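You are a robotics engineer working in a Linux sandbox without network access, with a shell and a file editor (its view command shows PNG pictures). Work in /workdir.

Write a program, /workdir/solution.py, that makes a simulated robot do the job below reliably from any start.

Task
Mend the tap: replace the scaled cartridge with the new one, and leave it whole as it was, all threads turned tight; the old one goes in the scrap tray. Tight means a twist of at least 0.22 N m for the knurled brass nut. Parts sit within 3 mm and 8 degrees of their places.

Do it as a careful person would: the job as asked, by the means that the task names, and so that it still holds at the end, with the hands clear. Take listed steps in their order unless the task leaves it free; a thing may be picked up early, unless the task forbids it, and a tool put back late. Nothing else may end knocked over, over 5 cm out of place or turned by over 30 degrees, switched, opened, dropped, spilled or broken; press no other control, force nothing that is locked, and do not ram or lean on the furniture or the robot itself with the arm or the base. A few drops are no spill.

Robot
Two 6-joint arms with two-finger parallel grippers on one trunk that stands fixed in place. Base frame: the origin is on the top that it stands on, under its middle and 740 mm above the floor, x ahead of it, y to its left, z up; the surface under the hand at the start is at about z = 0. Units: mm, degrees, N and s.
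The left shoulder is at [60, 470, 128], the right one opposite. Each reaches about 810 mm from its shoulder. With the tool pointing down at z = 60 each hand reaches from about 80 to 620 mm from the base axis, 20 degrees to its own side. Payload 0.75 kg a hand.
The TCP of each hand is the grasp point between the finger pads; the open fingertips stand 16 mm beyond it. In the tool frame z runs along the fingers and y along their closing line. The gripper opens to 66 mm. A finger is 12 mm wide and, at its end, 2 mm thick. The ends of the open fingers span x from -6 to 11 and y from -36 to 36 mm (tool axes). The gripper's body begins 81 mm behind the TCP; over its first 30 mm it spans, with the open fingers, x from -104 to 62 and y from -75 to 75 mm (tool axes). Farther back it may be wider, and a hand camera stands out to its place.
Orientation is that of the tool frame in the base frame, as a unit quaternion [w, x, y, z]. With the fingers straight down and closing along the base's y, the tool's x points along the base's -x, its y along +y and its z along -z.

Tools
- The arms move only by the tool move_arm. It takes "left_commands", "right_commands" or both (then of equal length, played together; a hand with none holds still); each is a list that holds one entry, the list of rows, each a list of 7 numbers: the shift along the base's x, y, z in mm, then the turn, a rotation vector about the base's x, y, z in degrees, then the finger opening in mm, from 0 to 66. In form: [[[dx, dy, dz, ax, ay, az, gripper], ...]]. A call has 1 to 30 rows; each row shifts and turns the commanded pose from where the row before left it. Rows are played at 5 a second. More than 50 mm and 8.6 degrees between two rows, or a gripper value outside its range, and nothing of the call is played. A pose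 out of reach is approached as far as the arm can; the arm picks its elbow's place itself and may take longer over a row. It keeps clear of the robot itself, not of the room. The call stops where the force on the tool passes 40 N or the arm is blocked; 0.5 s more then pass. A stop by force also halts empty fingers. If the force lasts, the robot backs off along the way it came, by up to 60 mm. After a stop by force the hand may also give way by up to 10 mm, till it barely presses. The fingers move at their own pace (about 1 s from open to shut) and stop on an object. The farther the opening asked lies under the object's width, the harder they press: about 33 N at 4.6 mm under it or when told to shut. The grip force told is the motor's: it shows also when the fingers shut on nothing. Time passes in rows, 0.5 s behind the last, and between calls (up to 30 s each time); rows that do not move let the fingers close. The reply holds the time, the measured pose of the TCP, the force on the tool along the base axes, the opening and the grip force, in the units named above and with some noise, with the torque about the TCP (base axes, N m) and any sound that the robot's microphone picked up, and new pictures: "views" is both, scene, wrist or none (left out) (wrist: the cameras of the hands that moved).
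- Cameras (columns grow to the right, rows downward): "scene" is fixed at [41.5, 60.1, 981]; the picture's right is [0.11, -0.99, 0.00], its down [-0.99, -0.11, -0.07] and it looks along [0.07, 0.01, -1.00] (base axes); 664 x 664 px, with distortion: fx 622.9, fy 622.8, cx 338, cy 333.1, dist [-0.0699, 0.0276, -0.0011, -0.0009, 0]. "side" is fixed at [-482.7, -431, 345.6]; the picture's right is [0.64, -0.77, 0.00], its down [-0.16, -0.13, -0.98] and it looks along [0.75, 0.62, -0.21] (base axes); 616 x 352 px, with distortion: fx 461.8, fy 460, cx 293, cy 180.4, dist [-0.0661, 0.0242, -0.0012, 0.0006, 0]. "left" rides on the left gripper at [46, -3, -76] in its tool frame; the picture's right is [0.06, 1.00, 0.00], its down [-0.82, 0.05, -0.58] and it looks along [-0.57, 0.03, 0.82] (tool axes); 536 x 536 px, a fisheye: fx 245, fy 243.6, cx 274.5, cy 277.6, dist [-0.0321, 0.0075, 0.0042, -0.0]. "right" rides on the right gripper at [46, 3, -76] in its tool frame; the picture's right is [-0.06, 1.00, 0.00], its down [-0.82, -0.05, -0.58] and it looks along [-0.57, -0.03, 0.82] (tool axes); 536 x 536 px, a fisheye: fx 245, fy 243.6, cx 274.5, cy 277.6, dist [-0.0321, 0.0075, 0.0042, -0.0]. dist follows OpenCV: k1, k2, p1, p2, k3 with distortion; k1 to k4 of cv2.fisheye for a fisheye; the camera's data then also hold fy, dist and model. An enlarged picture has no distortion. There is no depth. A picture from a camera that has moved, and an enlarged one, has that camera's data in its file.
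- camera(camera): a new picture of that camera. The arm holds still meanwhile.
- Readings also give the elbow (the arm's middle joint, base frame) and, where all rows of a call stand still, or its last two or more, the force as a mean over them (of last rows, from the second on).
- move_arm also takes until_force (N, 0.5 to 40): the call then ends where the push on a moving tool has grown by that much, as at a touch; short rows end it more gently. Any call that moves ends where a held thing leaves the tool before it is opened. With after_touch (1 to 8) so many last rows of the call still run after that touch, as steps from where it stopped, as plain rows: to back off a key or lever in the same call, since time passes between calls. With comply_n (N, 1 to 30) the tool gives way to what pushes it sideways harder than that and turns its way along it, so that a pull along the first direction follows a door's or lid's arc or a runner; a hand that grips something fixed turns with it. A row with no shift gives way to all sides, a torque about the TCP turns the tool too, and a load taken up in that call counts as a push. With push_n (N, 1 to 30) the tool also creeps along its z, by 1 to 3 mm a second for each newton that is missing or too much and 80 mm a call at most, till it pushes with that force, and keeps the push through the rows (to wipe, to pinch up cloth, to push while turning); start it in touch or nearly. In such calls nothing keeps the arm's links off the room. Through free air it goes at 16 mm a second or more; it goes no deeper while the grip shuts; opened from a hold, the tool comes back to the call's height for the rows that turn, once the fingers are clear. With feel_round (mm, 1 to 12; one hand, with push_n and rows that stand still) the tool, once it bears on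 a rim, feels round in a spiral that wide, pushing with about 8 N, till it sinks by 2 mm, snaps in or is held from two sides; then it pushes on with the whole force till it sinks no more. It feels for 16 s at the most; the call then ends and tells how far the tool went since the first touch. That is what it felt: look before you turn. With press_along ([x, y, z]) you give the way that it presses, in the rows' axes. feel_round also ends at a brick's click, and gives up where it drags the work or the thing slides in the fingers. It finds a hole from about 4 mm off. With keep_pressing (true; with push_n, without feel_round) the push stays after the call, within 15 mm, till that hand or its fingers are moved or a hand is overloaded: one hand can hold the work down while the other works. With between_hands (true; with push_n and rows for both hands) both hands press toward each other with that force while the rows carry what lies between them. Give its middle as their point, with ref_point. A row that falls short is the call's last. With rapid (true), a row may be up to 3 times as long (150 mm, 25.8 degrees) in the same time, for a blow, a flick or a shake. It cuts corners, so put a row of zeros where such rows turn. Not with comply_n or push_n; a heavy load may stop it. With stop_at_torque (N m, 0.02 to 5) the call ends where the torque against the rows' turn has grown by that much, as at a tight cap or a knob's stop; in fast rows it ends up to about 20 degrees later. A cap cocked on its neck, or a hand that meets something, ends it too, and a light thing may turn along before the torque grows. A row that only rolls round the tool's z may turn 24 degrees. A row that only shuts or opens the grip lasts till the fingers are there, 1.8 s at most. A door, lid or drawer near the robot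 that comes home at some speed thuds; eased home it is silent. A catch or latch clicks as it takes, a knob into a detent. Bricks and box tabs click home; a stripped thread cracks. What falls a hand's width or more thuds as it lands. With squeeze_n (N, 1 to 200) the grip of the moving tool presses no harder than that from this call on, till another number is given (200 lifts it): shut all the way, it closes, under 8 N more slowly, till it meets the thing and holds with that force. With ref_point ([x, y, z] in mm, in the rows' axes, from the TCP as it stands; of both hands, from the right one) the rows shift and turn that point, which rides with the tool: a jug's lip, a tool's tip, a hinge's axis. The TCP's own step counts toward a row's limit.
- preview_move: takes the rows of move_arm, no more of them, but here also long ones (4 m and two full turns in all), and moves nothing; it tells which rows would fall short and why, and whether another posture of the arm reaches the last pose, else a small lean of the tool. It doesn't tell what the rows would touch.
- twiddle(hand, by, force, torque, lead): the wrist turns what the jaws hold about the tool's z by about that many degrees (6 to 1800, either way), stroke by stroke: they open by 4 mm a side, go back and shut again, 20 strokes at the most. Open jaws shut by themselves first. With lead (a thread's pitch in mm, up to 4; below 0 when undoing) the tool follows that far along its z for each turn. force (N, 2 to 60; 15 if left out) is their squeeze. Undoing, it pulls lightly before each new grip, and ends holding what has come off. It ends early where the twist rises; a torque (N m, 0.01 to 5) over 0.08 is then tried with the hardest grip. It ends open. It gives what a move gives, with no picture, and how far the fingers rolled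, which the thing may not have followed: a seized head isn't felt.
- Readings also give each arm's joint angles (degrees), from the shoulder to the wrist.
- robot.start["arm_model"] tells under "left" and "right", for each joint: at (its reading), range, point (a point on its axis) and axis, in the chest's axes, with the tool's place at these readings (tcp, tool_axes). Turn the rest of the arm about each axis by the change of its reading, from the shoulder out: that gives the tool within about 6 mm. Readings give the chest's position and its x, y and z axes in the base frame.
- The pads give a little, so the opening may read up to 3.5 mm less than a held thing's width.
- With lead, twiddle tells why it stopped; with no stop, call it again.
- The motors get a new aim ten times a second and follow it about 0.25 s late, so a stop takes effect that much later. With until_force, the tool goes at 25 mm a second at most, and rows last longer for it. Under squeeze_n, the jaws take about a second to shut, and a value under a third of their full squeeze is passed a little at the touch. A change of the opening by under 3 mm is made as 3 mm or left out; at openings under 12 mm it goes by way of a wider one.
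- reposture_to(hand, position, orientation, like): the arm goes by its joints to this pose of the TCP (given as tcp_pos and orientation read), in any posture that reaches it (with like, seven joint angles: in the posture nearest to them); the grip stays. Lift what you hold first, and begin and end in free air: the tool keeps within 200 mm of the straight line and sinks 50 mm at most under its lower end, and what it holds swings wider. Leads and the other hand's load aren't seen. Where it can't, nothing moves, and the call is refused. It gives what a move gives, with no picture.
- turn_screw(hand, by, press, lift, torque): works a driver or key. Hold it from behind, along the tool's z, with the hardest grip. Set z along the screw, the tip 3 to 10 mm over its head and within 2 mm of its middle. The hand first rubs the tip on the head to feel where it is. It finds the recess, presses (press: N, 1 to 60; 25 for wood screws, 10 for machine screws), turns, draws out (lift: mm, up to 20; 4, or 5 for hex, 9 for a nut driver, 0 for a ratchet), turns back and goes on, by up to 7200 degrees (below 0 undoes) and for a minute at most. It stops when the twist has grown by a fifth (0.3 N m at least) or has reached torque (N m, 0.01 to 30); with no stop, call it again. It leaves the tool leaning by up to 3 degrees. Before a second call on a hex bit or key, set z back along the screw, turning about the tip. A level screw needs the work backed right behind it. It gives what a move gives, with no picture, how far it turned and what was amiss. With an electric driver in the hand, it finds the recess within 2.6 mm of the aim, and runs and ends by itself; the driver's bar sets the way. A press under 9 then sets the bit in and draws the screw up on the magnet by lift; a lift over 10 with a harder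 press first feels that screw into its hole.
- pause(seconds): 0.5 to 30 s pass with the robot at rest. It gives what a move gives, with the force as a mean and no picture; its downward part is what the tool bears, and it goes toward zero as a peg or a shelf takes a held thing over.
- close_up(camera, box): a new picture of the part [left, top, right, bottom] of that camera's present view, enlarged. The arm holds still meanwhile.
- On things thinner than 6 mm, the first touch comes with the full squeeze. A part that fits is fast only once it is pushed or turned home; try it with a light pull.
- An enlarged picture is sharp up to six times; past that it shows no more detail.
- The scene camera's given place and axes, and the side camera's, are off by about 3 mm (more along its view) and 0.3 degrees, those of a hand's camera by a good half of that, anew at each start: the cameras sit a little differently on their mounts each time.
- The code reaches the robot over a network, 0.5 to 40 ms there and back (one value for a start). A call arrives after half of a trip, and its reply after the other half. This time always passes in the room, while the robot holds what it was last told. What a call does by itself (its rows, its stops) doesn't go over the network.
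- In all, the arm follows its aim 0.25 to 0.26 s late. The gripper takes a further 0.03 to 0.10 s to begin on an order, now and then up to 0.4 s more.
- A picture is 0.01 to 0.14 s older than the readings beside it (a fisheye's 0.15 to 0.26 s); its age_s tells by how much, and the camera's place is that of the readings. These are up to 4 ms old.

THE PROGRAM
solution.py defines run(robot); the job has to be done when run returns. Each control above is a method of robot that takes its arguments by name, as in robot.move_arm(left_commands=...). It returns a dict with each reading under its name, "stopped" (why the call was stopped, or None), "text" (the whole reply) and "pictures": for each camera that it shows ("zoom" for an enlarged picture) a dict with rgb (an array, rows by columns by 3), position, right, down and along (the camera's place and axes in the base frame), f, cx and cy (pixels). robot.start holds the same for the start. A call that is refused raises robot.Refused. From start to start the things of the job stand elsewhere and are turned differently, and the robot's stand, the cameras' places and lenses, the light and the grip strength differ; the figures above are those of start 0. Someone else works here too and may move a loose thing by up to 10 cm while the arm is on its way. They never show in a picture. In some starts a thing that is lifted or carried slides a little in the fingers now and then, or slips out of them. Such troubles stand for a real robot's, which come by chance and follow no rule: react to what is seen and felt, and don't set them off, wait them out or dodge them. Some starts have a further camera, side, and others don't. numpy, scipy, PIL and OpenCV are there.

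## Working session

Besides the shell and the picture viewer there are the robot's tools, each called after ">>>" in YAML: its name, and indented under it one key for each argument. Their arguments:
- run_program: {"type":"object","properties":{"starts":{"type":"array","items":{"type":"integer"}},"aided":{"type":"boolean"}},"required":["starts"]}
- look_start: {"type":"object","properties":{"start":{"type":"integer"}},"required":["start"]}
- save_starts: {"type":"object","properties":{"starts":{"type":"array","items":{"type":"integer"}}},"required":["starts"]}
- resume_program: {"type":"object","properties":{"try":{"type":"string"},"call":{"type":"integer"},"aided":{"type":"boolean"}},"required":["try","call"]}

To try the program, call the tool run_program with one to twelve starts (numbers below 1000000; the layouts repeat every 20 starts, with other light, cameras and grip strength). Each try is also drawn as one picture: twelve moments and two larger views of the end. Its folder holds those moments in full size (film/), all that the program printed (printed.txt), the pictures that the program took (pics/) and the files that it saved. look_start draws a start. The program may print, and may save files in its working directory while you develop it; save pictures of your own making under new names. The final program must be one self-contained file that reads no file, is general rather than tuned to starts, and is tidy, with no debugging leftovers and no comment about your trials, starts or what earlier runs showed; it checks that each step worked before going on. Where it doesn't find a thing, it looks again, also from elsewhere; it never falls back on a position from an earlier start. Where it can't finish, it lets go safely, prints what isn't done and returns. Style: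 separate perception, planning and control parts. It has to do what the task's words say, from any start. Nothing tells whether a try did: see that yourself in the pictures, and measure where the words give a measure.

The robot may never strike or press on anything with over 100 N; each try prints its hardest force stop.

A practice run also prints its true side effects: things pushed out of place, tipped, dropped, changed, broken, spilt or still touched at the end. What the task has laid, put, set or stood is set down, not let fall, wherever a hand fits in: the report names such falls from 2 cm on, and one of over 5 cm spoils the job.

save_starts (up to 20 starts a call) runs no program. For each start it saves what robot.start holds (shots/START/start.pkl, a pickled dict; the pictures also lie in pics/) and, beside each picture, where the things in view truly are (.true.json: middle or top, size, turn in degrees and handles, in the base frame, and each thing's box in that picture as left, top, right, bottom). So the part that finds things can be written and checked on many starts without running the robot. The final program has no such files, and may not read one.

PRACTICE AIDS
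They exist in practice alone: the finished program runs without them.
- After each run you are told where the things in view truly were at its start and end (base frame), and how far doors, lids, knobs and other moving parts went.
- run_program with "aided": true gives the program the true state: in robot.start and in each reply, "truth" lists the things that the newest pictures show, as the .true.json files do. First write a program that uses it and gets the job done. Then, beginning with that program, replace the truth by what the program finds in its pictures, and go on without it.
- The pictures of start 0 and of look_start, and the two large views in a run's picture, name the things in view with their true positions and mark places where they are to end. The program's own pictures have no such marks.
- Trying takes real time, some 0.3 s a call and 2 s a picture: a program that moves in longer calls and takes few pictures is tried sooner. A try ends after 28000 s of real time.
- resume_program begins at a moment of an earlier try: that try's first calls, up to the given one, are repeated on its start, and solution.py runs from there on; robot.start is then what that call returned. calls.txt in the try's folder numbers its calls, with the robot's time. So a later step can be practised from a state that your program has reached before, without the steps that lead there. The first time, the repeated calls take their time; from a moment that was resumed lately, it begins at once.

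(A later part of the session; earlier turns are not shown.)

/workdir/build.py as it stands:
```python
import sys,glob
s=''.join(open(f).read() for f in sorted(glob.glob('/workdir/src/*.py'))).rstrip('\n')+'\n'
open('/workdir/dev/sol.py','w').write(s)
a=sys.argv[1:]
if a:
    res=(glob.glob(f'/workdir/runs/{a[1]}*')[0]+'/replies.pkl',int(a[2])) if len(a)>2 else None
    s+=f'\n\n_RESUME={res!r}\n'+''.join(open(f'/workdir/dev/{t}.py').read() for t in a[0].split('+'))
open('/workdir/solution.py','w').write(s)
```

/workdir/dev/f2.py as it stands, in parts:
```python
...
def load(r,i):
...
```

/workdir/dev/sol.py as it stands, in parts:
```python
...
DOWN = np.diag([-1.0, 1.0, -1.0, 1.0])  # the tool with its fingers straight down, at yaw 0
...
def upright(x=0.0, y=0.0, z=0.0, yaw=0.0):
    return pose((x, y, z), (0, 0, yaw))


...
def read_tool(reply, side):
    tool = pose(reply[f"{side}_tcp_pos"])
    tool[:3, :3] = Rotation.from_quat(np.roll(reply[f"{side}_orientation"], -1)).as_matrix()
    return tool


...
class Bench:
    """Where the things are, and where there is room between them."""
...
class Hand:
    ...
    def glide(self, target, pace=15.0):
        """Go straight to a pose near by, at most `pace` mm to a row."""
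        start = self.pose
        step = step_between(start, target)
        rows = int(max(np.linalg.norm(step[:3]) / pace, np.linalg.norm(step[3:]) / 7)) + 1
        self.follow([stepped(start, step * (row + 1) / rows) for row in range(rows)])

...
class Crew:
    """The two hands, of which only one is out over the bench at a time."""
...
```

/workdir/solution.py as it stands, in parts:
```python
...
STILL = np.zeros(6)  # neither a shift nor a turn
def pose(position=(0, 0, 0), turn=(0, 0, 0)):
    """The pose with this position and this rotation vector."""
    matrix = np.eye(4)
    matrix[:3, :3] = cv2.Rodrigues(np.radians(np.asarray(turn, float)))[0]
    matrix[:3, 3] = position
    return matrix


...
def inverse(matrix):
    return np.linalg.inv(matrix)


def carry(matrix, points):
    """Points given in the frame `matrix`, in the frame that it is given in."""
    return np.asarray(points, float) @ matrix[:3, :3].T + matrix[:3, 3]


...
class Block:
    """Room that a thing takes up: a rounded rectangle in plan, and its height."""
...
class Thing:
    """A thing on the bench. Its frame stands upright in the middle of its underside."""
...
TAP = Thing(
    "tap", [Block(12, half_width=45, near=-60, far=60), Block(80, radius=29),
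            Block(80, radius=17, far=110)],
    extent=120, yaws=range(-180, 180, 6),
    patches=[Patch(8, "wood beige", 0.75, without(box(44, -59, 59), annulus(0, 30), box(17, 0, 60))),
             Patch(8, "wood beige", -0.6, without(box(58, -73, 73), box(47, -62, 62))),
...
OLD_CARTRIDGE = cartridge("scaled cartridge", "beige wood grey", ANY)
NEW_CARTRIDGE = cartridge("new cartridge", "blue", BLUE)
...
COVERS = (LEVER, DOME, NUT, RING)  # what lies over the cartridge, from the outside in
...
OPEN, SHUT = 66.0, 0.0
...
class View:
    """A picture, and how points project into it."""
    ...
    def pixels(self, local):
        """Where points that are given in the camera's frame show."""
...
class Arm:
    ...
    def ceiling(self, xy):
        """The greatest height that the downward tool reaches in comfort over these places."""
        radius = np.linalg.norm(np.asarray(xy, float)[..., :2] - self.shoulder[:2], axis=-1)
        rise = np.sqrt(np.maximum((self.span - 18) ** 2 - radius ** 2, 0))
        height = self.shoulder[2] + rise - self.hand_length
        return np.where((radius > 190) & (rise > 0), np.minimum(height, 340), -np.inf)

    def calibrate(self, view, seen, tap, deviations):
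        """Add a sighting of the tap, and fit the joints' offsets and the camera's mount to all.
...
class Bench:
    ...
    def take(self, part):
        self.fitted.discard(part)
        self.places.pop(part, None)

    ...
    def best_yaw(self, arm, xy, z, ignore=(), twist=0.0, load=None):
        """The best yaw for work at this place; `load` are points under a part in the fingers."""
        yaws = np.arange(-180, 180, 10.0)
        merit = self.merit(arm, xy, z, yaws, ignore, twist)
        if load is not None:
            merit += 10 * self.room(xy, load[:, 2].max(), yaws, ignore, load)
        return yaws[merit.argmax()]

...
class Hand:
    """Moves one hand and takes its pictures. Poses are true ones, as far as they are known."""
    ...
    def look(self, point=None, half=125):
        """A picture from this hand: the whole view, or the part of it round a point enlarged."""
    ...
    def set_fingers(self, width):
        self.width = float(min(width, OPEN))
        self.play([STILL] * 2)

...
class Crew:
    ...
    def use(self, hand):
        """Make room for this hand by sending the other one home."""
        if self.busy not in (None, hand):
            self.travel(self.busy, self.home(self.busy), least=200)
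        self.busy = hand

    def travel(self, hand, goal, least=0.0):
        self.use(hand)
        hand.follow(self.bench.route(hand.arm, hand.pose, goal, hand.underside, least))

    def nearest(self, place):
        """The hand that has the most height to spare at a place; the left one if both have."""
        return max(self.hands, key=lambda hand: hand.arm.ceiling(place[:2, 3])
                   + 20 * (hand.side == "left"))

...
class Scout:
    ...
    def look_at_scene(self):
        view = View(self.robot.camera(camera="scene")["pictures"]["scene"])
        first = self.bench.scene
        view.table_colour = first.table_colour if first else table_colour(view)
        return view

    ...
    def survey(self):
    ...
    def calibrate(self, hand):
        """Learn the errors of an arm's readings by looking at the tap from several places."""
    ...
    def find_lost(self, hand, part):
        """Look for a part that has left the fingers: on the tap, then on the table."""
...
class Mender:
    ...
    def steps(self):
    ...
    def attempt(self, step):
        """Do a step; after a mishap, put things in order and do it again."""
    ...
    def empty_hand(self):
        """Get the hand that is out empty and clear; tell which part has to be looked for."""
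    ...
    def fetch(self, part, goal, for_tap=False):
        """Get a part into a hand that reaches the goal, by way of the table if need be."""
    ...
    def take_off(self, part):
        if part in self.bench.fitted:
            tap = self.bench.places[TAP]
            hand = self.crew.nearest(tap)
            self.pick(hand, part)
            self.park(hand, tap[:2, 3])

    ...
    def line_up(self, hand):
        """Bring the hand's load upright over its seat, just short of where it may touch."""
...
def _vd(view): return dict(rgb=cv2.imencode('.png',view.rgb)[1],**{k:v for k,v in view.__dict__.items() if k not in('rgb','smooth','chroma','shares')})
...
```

```bash
cd /workdir; python - <<'E'
import pickle
R=pickle.load(open('runs/035_start11/replies.pkl','rb'))
for i in (190,192,193,194,195,196,197,209,210,221):
    print(i,R[i][0],R[i][1]['text'][:900].replace('\n',' | '));print()
E
sed -n '/^c18[5-9]/,/^c199/p' runs/035_start11/trace.txt | cut -c1-200
```

```text
190 move_arm time: 290.5 | left_tcp_pos: [271.3, 470.9, 330.4] | left_orientation: [0.013, -0.011, 1.0, 0.007] | left_wrist_force: [-0.3, -0.3, 0.5] | left_mean force: [-0.26, -0.31, -0.4] | left_wrist_torque: [0.03, 0.02, 0.03] | left_opening: 28.2 | left_finger_force: 0.0 | left_joint angles: [0.6, -25.4, 0.0, 94.8, -0.9, 109.1, 1.5] | left_elbow: [-15.0, 471.1, 425.1] | right_tcp_pos: [277.3, -139.1, 84.4] | right_orientation: [-0.02, -0.499, 0.866, 0.007] | right_wrist_force: [0.3, 0.3, 4.3] | right_mean force: [0.42, 0.09, 3.84] | right_wrist_torque: [0.02, -0.03, 0.0] | right_opening: 8.0 | right_finger_force: 31.3 | right_joint angles: [55.8, 13.5, 0.0, 100.5, 1.9, 67.8, -4.9] | right_elbow: [132.0, -363.9, 406.1] | right joints allow a turn about the tool's z of: [180.0, -170.0] | chest position: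 [-0.1, 0.1, 128.0] | chest axes: [[1.0, 0.0, 0.0], [0.0, 1.0, 0.0], [0.0, 0.0, 1.0]]

192 move_arm time: 292.5 | left_tcp_pos: [271.3, 470.9, 330.4] | left_orientation: [0.013, -0.011, 1.0, 0.007] | left_wrist_force: [-0.4, -0.4, 0.0] | left_mean force: [-0.26, -0.3, 0.05] | left_wrist_torque: [-0.02, -0.04, 0.05] | left_opening: 28.2 | left_finger_force: 0.1 | left_joint angles: [0.5, -25.4, 0.0, 94.8, -0.9, 109.1, 1.5] | left_elbow: [-15.0, 471.1, 425.1] | right_tcp_pos: [276.8, -140.9, 84.2] | right_orientation: [-0.023, -0.498, 0.867, 0.004] | right_wrist_force: [0.0, -2.6, 0.4] | right_mean force: [-0.53, -1.29, 0.74] | right_wrist_torque: [0.02, -0.06, 0.1] | right_opening: 28.2 | right_finger_force: 0.0 | right_joint angles: [55.8, 13.5, 0.0, 100.5, 1.7, 68.3, -4.6] | right_elbow: [132.0, -363.9, 406.1] | right joints allow a turn about the tool's z of: [180.0, -170.0] | chest position: [-0.1, 0.1, 128.0] | chest axes: [[1.0, 0.0, 0.0], [0.0, 1.0, 0.0], [0.0, 0.0, 1.0]]

193 move_arm time: 294.1 | left_tcp_pos: [271.3, 470.9, 330.4] | left_orientation: [0.013, -0.011, 1.0, 0.007] | left_wrist_force: [-0.2, 0.1, -0.3] | left_mean force: [-0.34, -0.48, 0.0] | left_wrist_torque: [-0.02, -0.01, 0.02] | left_opening: 28.2 | left_finger_force: 0.1 | left_joint angles: [0.5, -25.4, 0.0, 94.8, -0.9, 109.1, 1.5] | left_elbow: [-15.0, 471.1, 425.1] | right_tcp_pos: [277.4, -135.3, 126.0] | right_orientation: [-0.018, -0.501, 0.865, 0.009] | right_wrist_force: [1.3, 0.1, -2.3] | right_mean force: [0.47, 0.21, -2.33] | right_wrist_torque: [0.03, -0.06, 0.02] | right_opening: 28.2 | right_finger_force: 0.2 | right_joint angles: [56.1, 11.1, 0.0, 95.4, 1.8, 74.9, -4.6] | right_elbow: [125.0, -373.0, 411.0] | right joints allow a turn about the tool's z of: [180.0, -170.0] | chest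 position: [-0.1, 0.1, 128.0] | chest axes: [[1.0, 0.0, 0.0], [0.0, 1.0, 0.0], [0.0, 0.0, 1.0]]

194 close_up 1.32 times; it has an f, cx and cy of its own

195 move_arm time: 299.8 | left_tcp_pos: [271.3, 471.0, 330.4] | left_orientation: [0.013, -0.011, 1.0, 0.007] | left_wrist_force: [0.5, 0.2, -0.6] | left_mean force: [-0.25, -0.1, -0.08] | left_wrist_torque: [0.05, 0.03, 0.03] | left_opening: 28.2 | left_finger_force: 0.1 | left_joint angles: [0.5, -25.4, 0.0, 94.8, -0.9, 109.1, 1.5] | left_elbow: [-15.0, 471.1, 425.1] | right_tcp_pos: [9.9, -93.4, 123.5] | right_orientation: [0.023, 0.709, -0.705, -0.004] | right_wrist_force: [1.1, 1.4, 1.5] | right_mean force: [0.12, 0.36, 1.45] | right_wrist_torque: [-0.09, -0.07, -0.02] | right_opening: 32.0 | right_finger_force: 0.0 | right_joint angles: [96.3, 7.8, 0.0, 100.4, 2.5, 73.2, 5.3] | right_elbow: [49.0, -370.9, 416.9] | right joints allow a turn about the tool's z of: [170.0, 0.0] | chest position: [-0.1, 0.1, 128.0] | chest axes: [[1.0, 0.0, 0.0], [0.0, 1.0, 0.0], [0.0, 0.0, 1.0]]

196 close_up 1.29 times; it has an f, cx and cy of its own

197 move_arm time: 301.1 | left_tcp_pos: [271.4, 471.0, 330.4] | left_orientation: [0.013, -0.011, 1.0, 0.007] | left_wrist_force: [-0.4, 0.2, -0.6] | left_wrist_torque: [0.04, 0.0, 0.04] | left_opening: 28.2 | left_finger_force: 0.0 | left_joint angles: [0.5, -25.4, 0.0, 94.8, -0.9, 109.1, 1.5] | left_elbow: [-15.0, 471.1, 425.1] | right_tcp_pos: [8.7, -95.9, 120.2] | right_orientation: [0.023, 0.739, -0.674, -0.001] | right_wrist_force: [0.2, 3.6, 0.5] | right_wrist_torque: [-0.05, 0.04, -0.09] | right_opening: 32.0 | right_finger_force: 0.1 | right_joint angles: [96.7, 7.8, 0.0, 101.1, 2.1, 72.8, 0.8] | right_elbow: [48.2, -371.1, 417.1] | right hand out of reach, approached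 as far as the arm can: row 2 (row 2: the arm would meet the robot's body; short by 2.0 mm and 6.0 degrees) | right joints allow a turn about the tool's z of: [170.0, 0.0] | chest position: [-0.1, 0.1, 128.0] | chest axes: [[1.0, 0.0, 0.0], [0.0, 1.0, 0.0], [0.0, 0.0

209 move_arm time: 309.9 | left_tcp_pos: [271.4, 471.0, 330.4] | left_orientation: [0.013, -0.011, 1.0, 0.007] | left_wrist_force: [0.3, 0.8, 0.3] | left_wrist_torque: [0.03, 0.0, 0.05] | left_opening: 28.2 | left_finger_force: 0.1 | left_joint angles: [0.5, -25.4, 0.0, 94.8, -0.8, 109.1, 1.5] | left_elbow: [-15.0, 471.1, 425.1] | right_tcp_pos: [8.6, -96.5, 119.8] | right_orientation: [0.024, 0.739, -0.673, 0.0] | right_wrist_force: [-0.4, 1.4, 0.0] | right_wrist_torque: [-0.02, 0.0, -0.06] | right_opening: 32.0 | right_finger_force: 0.0 | right_joint angles: [96.8, 7.8, 0.0, 101.3, 2.1, 72.8, 0.7] | right_elbow: [48.2, -371.1, 417.1] | right hand out of reach, approached as far as the arm can: row 1 (row 1: the arm would meet the robot's body; short by 18.0 mm and 2.0 degrees) | right joints allow a turn about the tool's z of: [170.0, 0.0] | chest position: [-0.1, 0.1, 128.0] | chest axes: [[1.0, 0.0, 0.0], [0.0, 1.0, 0.0], [0.0, 0.0, 1.

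210 move_arm time: 310.6 | left_tcp_pos: [271.4, 471.0, 330.4] | left_orientation: [0.013, -0.011, 1.0, 0.007] | left_wrist_force: [1.0, -0.8, -0.3] | left_wrist_torque: [0.01, -0.01, 0.01] | left_opening: 28.2 | left_finger_force: 0.1 | left_joint angles: [0.5, -25.4, 0.0, 94.8, -0.8, 109.1, 1.5] | left_elbow: [-15.0, 471.1, 425.1] | right_tcp_pos: [8.6, -96.5, 119.7] | right_orientation: [0.024, 0.739, -0.673, 0.0] | right_wrist_force: [0.4, 2.1, -0.4] | right_wrist_torque: [-0.03, 0.05, -0.04] | right_opening: 32.0 | right_finger_force: 0.1 | right_joint angles: [96.8, 7.8, 0.0, 101.3, 2.1, 72.8, 0.7] | right_elbow: [48.2, -371.1, 417.1] | right hand out of reach, approached as far as the arm can: row 1 (row 1: the arm would meet the robot's body; short by 12.0 mm and 2.0 degrees) | right joints allow a turn about the tool's z of: [170.0, 0.0] | chest position: [-0.1, 0.1, 128.0] | chest axes: [[1.0, 0.0, 0.0], [0.0, 1.0, 0.0], [0.0, 0.

221 move_arm time: 318.7 | left_tcp_pos: [271.4, 471.0, 330.4] | left_orientation: [0.013, -0.011, 1.0, 0.007] | left_wrist_force: [0.0, -1.2, 0.6] | left_wrist_torque: [0.02, -0.01, 0.06] | left_opening: 28.2 | left_finger_force: 0.0 | left_joint angles: [0.5, -25.4, 0.0, 94.8, -0.8, 109.1, 1.5] | left_elbow: [-15.0, 471.1, 425.1] | right_tcp_pos: [8.4, -97.0, 119.7] | right_orientation: [0.023, 0.74, -0.672, 0.0] | right_wrist_force: [0.5, 2.0, 0.4] | right_wrist_torque: [-0.01, -0.02, -0.04] | right_opening: 32.0 | right_finger_force: 0.1 | right_joint angles: [96.9, 7.7, 0.0, 101.4, 2.1, 72.8, 0.7] | right_elbow: [48.2, -371.1, 417.1] | right hand out of reach, approached as far as the arm can: row 1 (row 1: the arm would meet the robot's body; short by 13.0 mm and 2.0 degrees) | right joints allow a turn about the tool's z of: [170.0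, 0.0] | chest position: [-0.1, 0.1, 128.0] | chest axes: [[1.0, 0.0, 0.0], [0.0, 1.0, 0.0], [0.0, 0.0,

c187 t284.1 r n7 [ -7.2   1.2 -50.3  -1.7   1.3  -0.2] w0  -> [ 277.4 -139.6  100.8] F[0.6 0.5 1.3] Mz0.02 o8.0  
c188 t286.2 r n8 [0. 0. 0. 0. 0. 0.] w0 {'push_n': 3, 'press_along': [0, 0, -1]} -> [ 277.3 -139.8   87.5] F[1.  0.  2.5] Mz-0.02 o8.0  
c189 t288.3 r n8 [0. 0. 0. 0. 0. 0.] w0 {'push_n': 3, 'press_along': [0, 0, -1]} -> [ 277.4 -139.    84.4] F[1.6 0.7 3. ] Mz0.03 o8.0  
c190 t290.5 r n8 [0. 0. 0. 0. 0. 0.] w0 {'push_n': 3, 'press_along': [0, 0, -1]} -> [ 277.3 -139.1   84.4] F[0.3 0.3 4.3] Mz0.0 o8.0  
c191 t291.2 r n1 [0.  0.  2.5 0.  0.  0. ] w0  -> [ 277.2 -139.1   84.4] F[0.1 0.4 1.1] Mz-0.01 o8.0  
c192 t292.5 r n2 [0. 0. 0. 0. 0. 0.] w28  -> [ 276.8 -140.9   84.2] F[ 0.  -2.6  0.4] Mz0.1 o28.2  
c193 t294.1 r n5 [ 2.2  6.5 51.5  2.3 -1.   0.5] w28  -> [ 277.4 -135.3  126. ] F[ 1.3  0.1 -2.3] Mz0.02 o28.2  
c195 t299.8 r n18 [-269.3   37.6  -15.3   -1.9    0.4   30.1] w32  -> [  9.9 -93.4 123.5] F[1.1 1.4 1.5] Mz-0.02 o32.0  
c197 t301.1 r n4 [-2.3 -4.7 -0.1  1.  -0.3 12.2] w32  -> [  8.7 -95.9 120.2] F[0.2 3.6 0.5] Mz-0.09 o32.0  
c198 t301.8 r n4 [-0.7 -4.  -2.9  0.2 -0.2  7.1] w32  -> [  8.7 -95.9 120.1] F[ 0.1  3.  -0.1] Mz-0.08 o32.0  
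c199 t302.6 r n4 [-0.7 -4.  -2.8  0.3 -0.1  7.1] w32  -> [  8.6 -96.  120.1] F[0.  2.7 0.7] Mz-0.04 o32.0  
```

View /workdir/runs/035_start11/film.png

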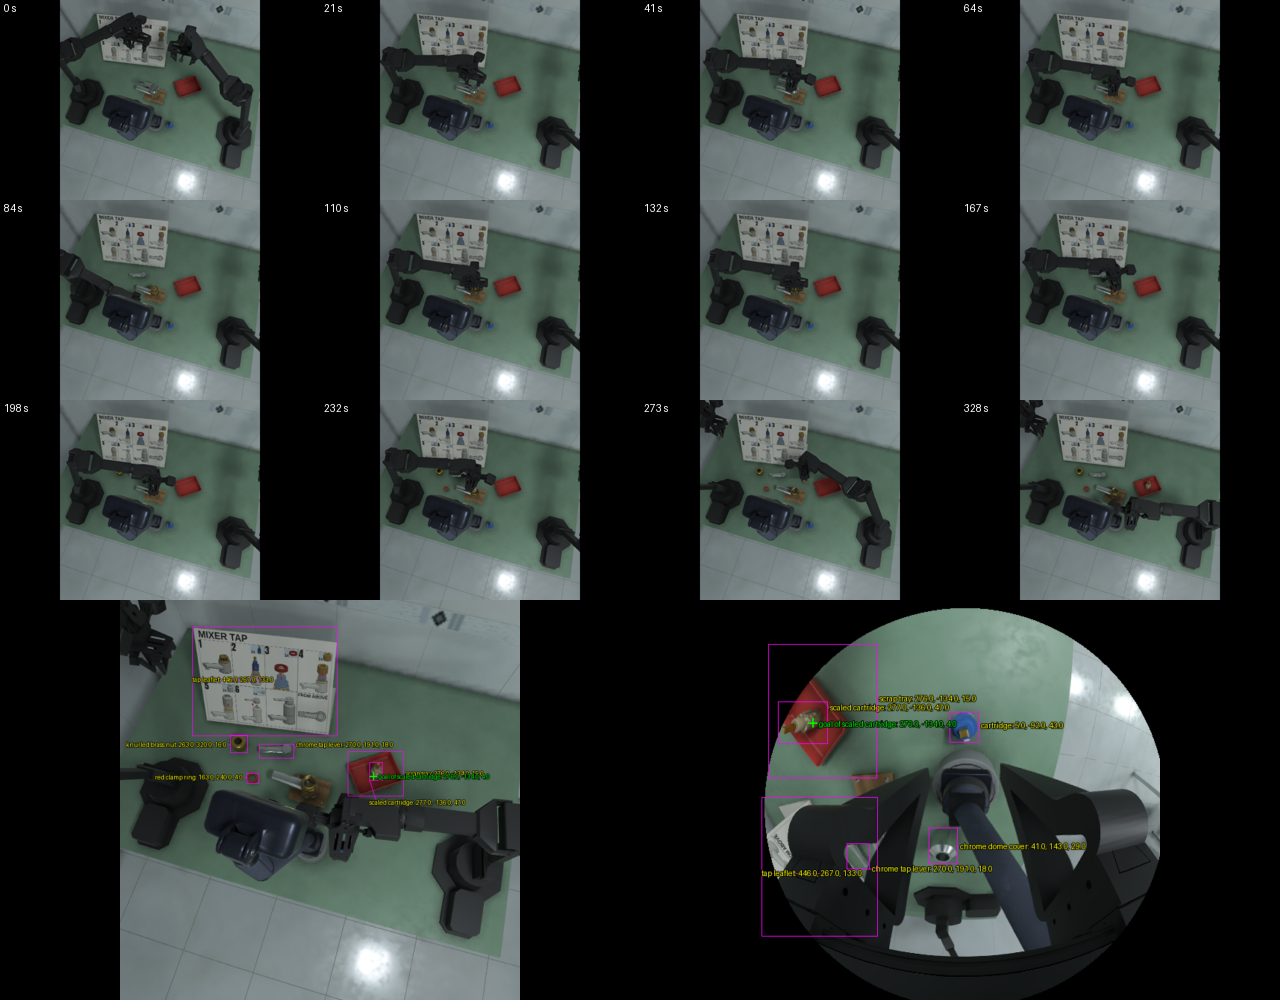

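```bash
cd /workdir; ls dev; cat > dev/ex20.py <<'E'
def run(robot):
    np.set_printoptions(precision=1,suppress=True,linewidth=170)
    b=Bench(); crew=Crew(robot,b); h=crew.hands[1]
    h.glide(upright(200,-250,200,0)@DOWN,pace=30)
    def pv(poses):
        P=[read_tool(h.reply,'right'),*poses]
        rows=[[*map(float,s),32.0] for s in map(step_between,P,P[1:])]
        return robot.preview_move(right_commands=[rows])
    r=pv([upright(5,-200,81,90)@DOWN,upright(5,-92,81,90)@DOWN]); print({k:v for k,v in r.items() if k!='pictures'})
    r=pv([upright(5,-200,81,0)@DOWN,upright(5,-150,81,0)@DOWN]); print({k:v for k,v in r.items() if k!='pictures'})
    import re
    for th in (-90,-45,0):
      for z in (20,81,120,200):
        out=[]
        for yaw in range(-60,241,30):
            d=np.array([np.cos(np.radians(th)),np.sin(np.radians(th))])
            t=pv([upright(150,-250,200,yaw/2)@DOWN,upright(150,-250,200,yaw)@DOWN,upright(*(200*d),z,yaw)@DOWN,upright(*(20*d),z,yaw)@DOWN])['text']
            m=re.findall(r'row (\d): ([^;]*); short by ([\d.]+)',t)
            out.append(f"{yaw}:{20+float(m[-1][2]):.0f}{'' if 'body' in m[-1][1] and len(m)==1 else '?'}" if m else f'{yaw}:ok')
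        print(th,z,' '.join(out))
E
python build.py ex20
```

```text
__pycache__
base.py
bfit.py
cal4.pkl
dbg.py
ed.py
efit.py
ex.py
ex5.py
ex6.py
f1.py
f2.py
f3.py
f4.py
k1.py
k2.py
k3.py
k4.pkl
k4.py
models.py
rec.py
rec0.py
sh.py
sheet.py
sol.py
sum.py
t1.py
t2.py
t3.py
t4.py
t5.py
t6.py
t7.py
t8.py
tools.py
x1.py
```

>>> run_program:
  starts: [11]
  aided: true

```text
start 11: the program ran to its end; ended at 6 s after 135 calls; force stops 0; side effects: none; picture: runs/036_start11/film.png
truly, at the start (base frame, mm): cartridge middle [5.0, -92.0, 43.0], turned 13.0 degrees; chrome dome cover middle [171.0, 50.0, 87.0], turned -180.0 degrees; chrome tap lever middle [171.0, 82.0, 135.0], turned -180.0 degrees; scrap tray top [276.0, -134.0, 4.0], turned -55.0 degrees; tap leaflet middle [446.0, 267.0, 133.0], turned -82.0 degrees; scrap tray middle [276.0, -134.0, 15.0], turned -55.0 degrees
truly, at the end (base frame, mm): cartridge middle [5.0, -92.0, 43.0], turned 13.0 degrees; chrome dome cover middle [171.0, 50.0, 87.0], turned -180.0 degrees; chrome tap lever middle [171.0, 82.0, 135.0], turned -180.0 degrees; scrap tray top [276.0, -134.0, 4.0], turned -55.0 degrees; scrap tray middle [276.0, -134.0, 15.0], turned -55.0 degrees; tap leaflet middle [446.0, 267.0, 133.0], turned -82.0 degrees
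 cover', 'centre': [171.0, 50.0, 87.0], 'size': [52.0, 52.0, 58.0], 'yaw': -180.0, 'tilt': 0, 'foot_top_z': [58.0, 116.0]}, {'name': 'chrome tap lever', 'centre': [171.0, 82.0, 135.0], 'size': [40.0, 104.0, 37.0], 'yaw': -180.0, 'tilt': 0, 'foot_top_z': [117.0, 154.0]}, {'name': 'scrap tray', 'top': [276.0, -134.0, 4.0], 'size': [136.0, 96.0], 'yaw': -55.0}, {'name': 'scrap tray', 'centre': [276.0, -134.0, 15.0], 'size': [150.0, 110.0, 30.0], 'yaw': -55.0, 'tilt': 0, 'foot_top_z': [0.0, 30.0]}, {'name': 'tap leaflet', 'centre': [446.0, 267.0, 133.0], 'size': [420.0, 193.0, 265.0], 'yaw': -82.0, 'tilt': 0, 'foot_top_z': [0.0, 265.0]}]}
{'stopped': None, 'text': 'every row is in reach', 'every row is in reach': '', 'truth': [{'name': 'cartridge', 'centre': [5.0, -92.0, 43.0], 'size': [35.0, 38.0, 86.0], 'yaw': 13.0, 'tilt': 0, 'foot_top_z': [0.0, 86.0]}, {'name': 'chrome dome cover', 'centre': [171.0, 50.0, 87.0], 'size': [52.0, 52.0, 58.0], 'yaw': -180.0, 'tilt': 0, 'foot_top_z': [58.0, 116.0]}, {'name': 'chrome tap lever', 'centre': [171.0, 82.0, 135.0], 'size': [40.0, 104.0, 37.0], 'yaw': -180.0, 'tilt': 0, 'foot_top_z': [117.0, 154.0]}, {'name': 'scrap tray', 'top': [276.0, -134.0, 4.0], 'size': [136.0, 96.0], 'yaw': -55.0}, {'name': 'scrap tray', 'centre': [276.0, -134.0, 15.0], 'size': [150.0, 110.0, 30.0], 'yaw': -55.0, 'tilt': 0, 'foot_top_z': [0.0, 30.0]}, {'name': 'tap leaflet', 'centre': [446.0, 267.0, 133.0], 'size': [420.0, 193.0, 265.0], 'yaw': -82.0, 'tilt': 0, 'foot_top_z': [0.0, 265.0]}]}
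-90 20 -60:81 -30:105 0:106 30:107 60:81 90:132 120:121 150:103 180:107 210:106 240:80
-90 81 -60:81 -30:75 0:94 30:91 60:74 90:122 120:127 150:78 180:92 210:94 240:65
-90 120 -60:75 -30:59 0:84 30:87 60:77 90:50 120:125 150:86 180:83 210:92 240:71
-90 200 -60:26 -30:50 0:31 30:69 60:72 90:48 120:110 150:96 180:47 210:76 240:71
-45 20 -60:79 -30:85 0:95 30:108 60:108 90:94 120:107 150:121 180:97 210:109 240:105
-45 81 -60:40 -30:63 0:63 30:80 60:81 90:65 120:37 150:105 180:63 210:82 240:80
-45 120 -60:38 -30:52 0:43 30:64 60:66 90:61 120:31 150:93 180:63 210:65 240:67
-45 200 -60:24 -30:ok 0:24 30:ok 60:41 90:40 120:ok 150:69 180:58 210:ok 240:44
0 20 -60:108 -30:79 0:82 30:79 60:105 90:102 120:104 150:80 180:120 210:80 240:106
0 81 -60:79 -30:49 0:58 30:50 60:77 90:75 120:74 150:52 180:99 210:52 240:75
0 120 -60:61 -30:ok 0:46 30:25 60:59 90:56 120:56 150:39 180:86 210:38 240:58
0 200 -60:35 -30:ok 0:ok 30:ok 60:32 90:30 120:28 150:ok 180:59 210:ok 240:31
```

```bash
cd /workdir; for d in runs/03[1-5]*; do if grep -q "left the tool" $d/trace.txt 2>/dev/null; then echo "== $d"; grep -B3 -A1 "left the tool" $d/trace.txt | sed -E 's/\(\w+ hand\): the held.*measured one/LEFT/' | cut -c1-170; fi; done; grep -h -m1 "left the tool" runs/034_start9/trace.txt
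```

```text
== runs/031_start0
c111 t167.1 l n2 [  4.8   3.9 -14.9  -2.9   0.4  -0.6] w66  -> [122.2  50.4  93.4] F[ 0.  -6.3 -0.8] Mz0.02 o66.1  
c112 t168.0 l n2 [-5.6 -1.9  8.3 -1.2 -0.1  0.2] w66  -> [119.4  48.2 100.6] F[ 1.4 -5.5 -1.1] Mz-0.07 o66.1  
c113 t169.3 l n2 [0. 0. 0. 0. 0. 0.] w0  -> [119.4  49.  100.7] F[ 1.  -4.9  0.3] Mz0.12 o45.4  
c114 t171.8 l n9 [  0.    0.    0.    1.4   3.3 180. ] w0  -> [ 86.5  44.1 106.5] F[ 0.2 -2.6  0.6] Mz0.04 o0.0 stopped in row 8 LEFT 
c115 t173.1 l n4 [ 0.3 -1.8 13.3 -0.3 -0.1 -0. ] w0  -> [ 86.5  44.5 113.4] F[ 0.4  1.4 -2.1] Mz0.0 o0.0  
== runs/034_start13
c135 t213.3 l n3 [1.5 0.3 2.6 0.2 0.1 0. ] w32  -> [275.4  98.9 127.8] F[-0.5 -0.5 -3.8] Mz0.0 o31.7  
c136 t214.6 l n2 [0. 0. 0. 0. 0. 0.] w0  -> [275.5  99.  128.6] F[-0.1 -0.7  0.4] Mz0.05 o8.0  
c137 t216.7 l n8 [-1.1  1.4 47.7 -0.6 -0.6  0.5] w0  -> [276.2  98.6 174.2] F[-0.4  1.1 -4. ] Mz-0.01 o8.0  
c139 t219.3 l n12 [-114.6 -100.   -76.9    1.     0.5  -22.2] w0  -> [227.9  55.4 177.4] F[ 0.7 -3.5  1.6] Mz0.04 o0.0 stopped in row 4 LEFT 
c140 t220.0 l n1 [0.  0.  2.5 0.  0.  0. ] w0  -> [227.6  56.5 177.3] F[-0.1 -0.4 -0.2] Mz0.01 o0.0  
== runs/034_start8
c102 t154.9 l n2 [0. 0. 0. 0. 0. 0.] w0  -> [275.3 104.8 102.2] F[-1.7  5.1 -0.2] Mz-0.09 o45.5  
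c103 t156.4 l n5 [  0.    0.    0.    0.6  -0.6 108. ] w0  -> [272.3 104.8 102.2] F[-1.7  3.6  2.6] Mz-0.05 o45.5  
c104 t157.9 l n5 [-0.1  0.1 18.7 -1.  -0.6 -0. ] w0  -> [273.1 104.7 110.3] F[ 0.4 -1.9 -2.7] Mz-0.04 o45.5  
c105 t159.9 l n11 [ 1.7  4.  65.8 -0.7 -0.1  0.2] w0  -> [273.6 104.7 164.7] F[-0.9 -0.3 -2.4] Mz0.04 o3.4 stopped in row 8 LEFT 
c106 t160.6 l n1 [0.  0.  2.5 0.  0.  0. ] w0  -> [273.7 105.5 165.2] F[-0.3  0.5 -1.2] Mz0.01 o0.0  
== runs/034_start9
c23 t34.4 l n3 [-0.8 -2.3 -1.8  0.4  0.2 -0.1] w61  -> [273.5 104.9 133.5] F[-0.4  2.4 -1.8] Mz-0.05 o61.0  
c24 t35.7 l n2 [0. 0. 0. 0. 0. 0.] w0  -> [273.9 105.5 135.1] F[-1.1  2.8  0. ] Mz-0.08 o36.5  pop
c25 t37.5 l n6 [ 1.   2.1 34.8 -0.9 -0.3 -0.1] w0  -> [273.7 104.9 163. ] F[ 0.1  0.2 -3.8] Mz0.0 o36.5  
c27 t39.6 l n13 [-150.6   20.8 -127.5    0.5    0.2  -18.5] w0  -> [196.6 115.1 133.6] F[ 0.8 -2.2  1.3] Mz-0.09 o0.0 stopped in row 6 LEFT thud
c28 t40.3 l n1 [0.  0.  2.5 0.  0.  0. ] w0  -> [196.2 116.  133.5] F[ 0.   0.4 -1.6] Mz0.02 o0.0  
== runs/035_start22
c138 t213.6 l n6 [  0.4   2.  -40.9   0.8   0.6   0.2] w32  -> [269.1  50.3 134.4] F[ 0.  -0.8  2. ] Mz0.03 o31.9  
c139 t214.7 l n3 [ 0.7  1.2 -2.5 -0.1 -0.1 -0.3] w32  -> [269.6  51.8 129.7] F[ 0.2 -1.   2.1] Mz0.03 o31.9  
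c140 t216.0 l n2 [0. 0. 0. 0. 0. 0.] w0  -> [269.6  52.  129.5] F[ 0.7 -2.8  3.1] Mz0.04 o8.0  
c141 t217.7 l n8 [-3.2 -1.9 56.3 -1.2 -1.  -0.4] w0  -> [267.3  51.8 170.6] F[ 0.4 -0.8 -2.3] Mz-0.04 o0.0 stopped in row 7 LEFT 
c142 t218.4 l n1 [0.  0.  2.5 0.  0.  0. ] w0  -> [266.8  52.9 171. ] F[-0.5  1.1 -1.3] Mz0.0 o0.0  
== runs/035_start24
c185 t287.4 r n3 [-1.4  0.6 -5.2  0.  -0.   0. ] w32  -> [281.9 -45.6  77.8] F[-0.1 -0.3  1.1] Mz-0.06 o32.0  
c186 t288.7 r n2 [0. 0. 0. 0. 0. 0.] w0  -> [281.6 -46.   75.6] F[1.5 2.7 3.7] Mz-0.04 o8.0  
c187 t290.2 r n5 [ 2.1  2.8 31.3  1.6 -0.6  0. ] w0  -> [281.3 -46.9  91.9] F[-0.2 -0.7 -3.4] Mz-0.08 o8.0  
c189 t293.0 r n10 [-168.7  -13.     9.     0.1    0.3   15.9] w0  -> [134.6 -51.9  99.7] F[ 0.7  3.2 -0.4] Mz0.03 o0.0 stopped in row 7 LEFT 
c190 t293.7 r n1 [0.  0.  2.5 0.  0.  0. ] w0  -> [134.5 -54.3  99.8] F[-0.3  0.4 -1.2] Mz0.02 o0.0  
c27 t39.6 l n13 [-150.6   20.8 -127.5    0.5    0.2  -18.5] w0  -> [196.6 115.1 133.6] F[ 0.8 -2.2  1.3] Mz-0.09 o0.0 stopped in row 6 (left hand): the held thing left the tool; the commanded pose is now the measured one thud
```

```bash
cd /workdir; cat > dev/drop.py <<'E'

# forced drops (practice only): _DROP[part] = list of sideways distances at which it is let go
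_DROP={}; _FROM={}
_send=Hand.send
def _dropping_send(self,steps,**options):
    part=self.load
    if not part or self.width>0 or options or not _DROP.get(part):
        _FROM.pop(self.side,None) if not part else None
        return _send(self,steps,**options)
    origin=_FROM.setdefault(self.side,self.pose[:3,3].copy())
    path=self.pose[:3,3]+np.cumsum(np.array(steps)[:,:3],axis=0)
    far=np.flatnonzero((np.linalg.norm(path[:,:2]-origin[:2],axis=1)>_DROP[part][0])&(path[:,2]>origin[2]-60)&(len(steps)>5))
    if not len(far): return _send(self,steps,**options)
    k=int(far[0]); _DROP[part].pop(0); _FROM.pop(self.side)
    rows=[[*map(float,s),0.0 if i<k else min(part.width+14,66.)] for i,s in enumerate(steps[:k+3])]
    self.robot.move_arm(**{f"{self.side}_commands":[rows]})
    _send(self,[STILL]*3); print(f"    c{_ST['calls']} !! forced drop of {part.name}: the held thing left the tool")
    self.reply={**self.reply,'stopped':'forced: the held thing left the tool'}
    return True
Hand.send=_dropping_send
def _rng(robot): return np.random.default_rng(int(robot.start['pictures']['scene']['rgb'].astype(int).sum()))
E
cat > dev/ex21.py <<'E'

def _truth(part,truth):
    key={'new cartridge':'cartridge','scaled cartridge':'scaled','dome cover':'dome'}.get(part.name,part.name)
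    for t in truth or []:
        if 'centre' in t and (t['name']==key if key=='cartridge' else key in t['name']): return t
def _run(robot):
    m=Mender(robot); b,crew,sc=m.bench,m.crew,m.scout; rng=_rng(robot); data=[]
    sc.survey()
    try:
      for part in (*COVERS,OLD_CARTRIDGE,NEW_CARTRIDGE):
        _DROP[part]=[rng.uniform(5,70)]
        try:
            if part is NEW_CARTRIDGE:
                hand=m.fetch(part,b.places[TAP]); m.line_up(hand)
            else: m.take_off(part)
            continue
        except Mishap as e: print('  ',e)
        hand=crew.busy; at=hand.pose.copy(); m.empty_hand(); b.take(part); hand.set_fingers(OPEN)
        first=hand.look(); t=_truth(part,_ST['truth'])
        crew.use(None); scene=sc.look_at_scene(); t=_truth(part,_ST['truth']) or t
        print(f' DROP {part.name} at {at[:3,3]} tap {b.places[TAP][:2,3]} -> {t}')
        if t is None or t['centre'][2]<-5: continue
        c=np.array(t['centre']); u=scene.pixels(carry(inverse(scene.pose),c)); corner=np.clip(u-55,0,scene.size-111).astype(int)
        zoom=View(robot.close_up(camera='scene',box=[*corner.tolist(),*(corner+110).tolist()])['pictures']['zoom']); zoom.table_colour=scene.table_colour
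        hand=crew.nearest(upright(*c)); views=[]
        if not hand.arm.sightings:
            try: sc.calibrate(hand)
            except Mishap as e: print('  ',e)
        z=min(max(t['foot_top_z'][1]+60,160),hand.arm.ceiling(c))
        aim=c+np.r_[rng.normal(0,5,2),0]
        for tw in (0,110,-110):
            try:
                if not np.isfinite(z): break
                yaw=b.best_yaw(hand.arm,aim[:2],z,twist=tw)
                crew.travel(hand,upright(*aim[:2],z,yaw)@DOWN,least=z); views.append(_vd(hand.look(aim))); t=_truth(part,_ST['truth']) or t
            except Mishap as e: print('  ',e)
        data.append(dict(part=part.name,truth=t,at=at,first=_vd(first),scene=_vd(scene),scene0=_vd(b.scene),zoom=_vd(zoom),views=views,places={k.name:v for k,v in b.places.items()},fitted=[p.name for p in b.fitted]))
        if np.linalg.norm(c[:2]-b.places[TAP][:2,3])<25 and c[2]>40:
            if t['tilt']>8 or part is NEW_CARTRIDGE: break
            sc.find_lost(hand,part); m.attempt(partial(m.take_off,part))
        else:
            b.places[Thing('junk',[Block(t['foot_top_z'][1],radius=45)])]=upright(*c[:2])
    finally: _pk.dump(data,open('drops.pkl','wb'))
E
python build.py dbg+drop+ex21; grep -n "_run" solution.py
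```

```text
1808:_run=run
1811:    try: _run(_Robot(robot))
1844:def _run(robot):
```

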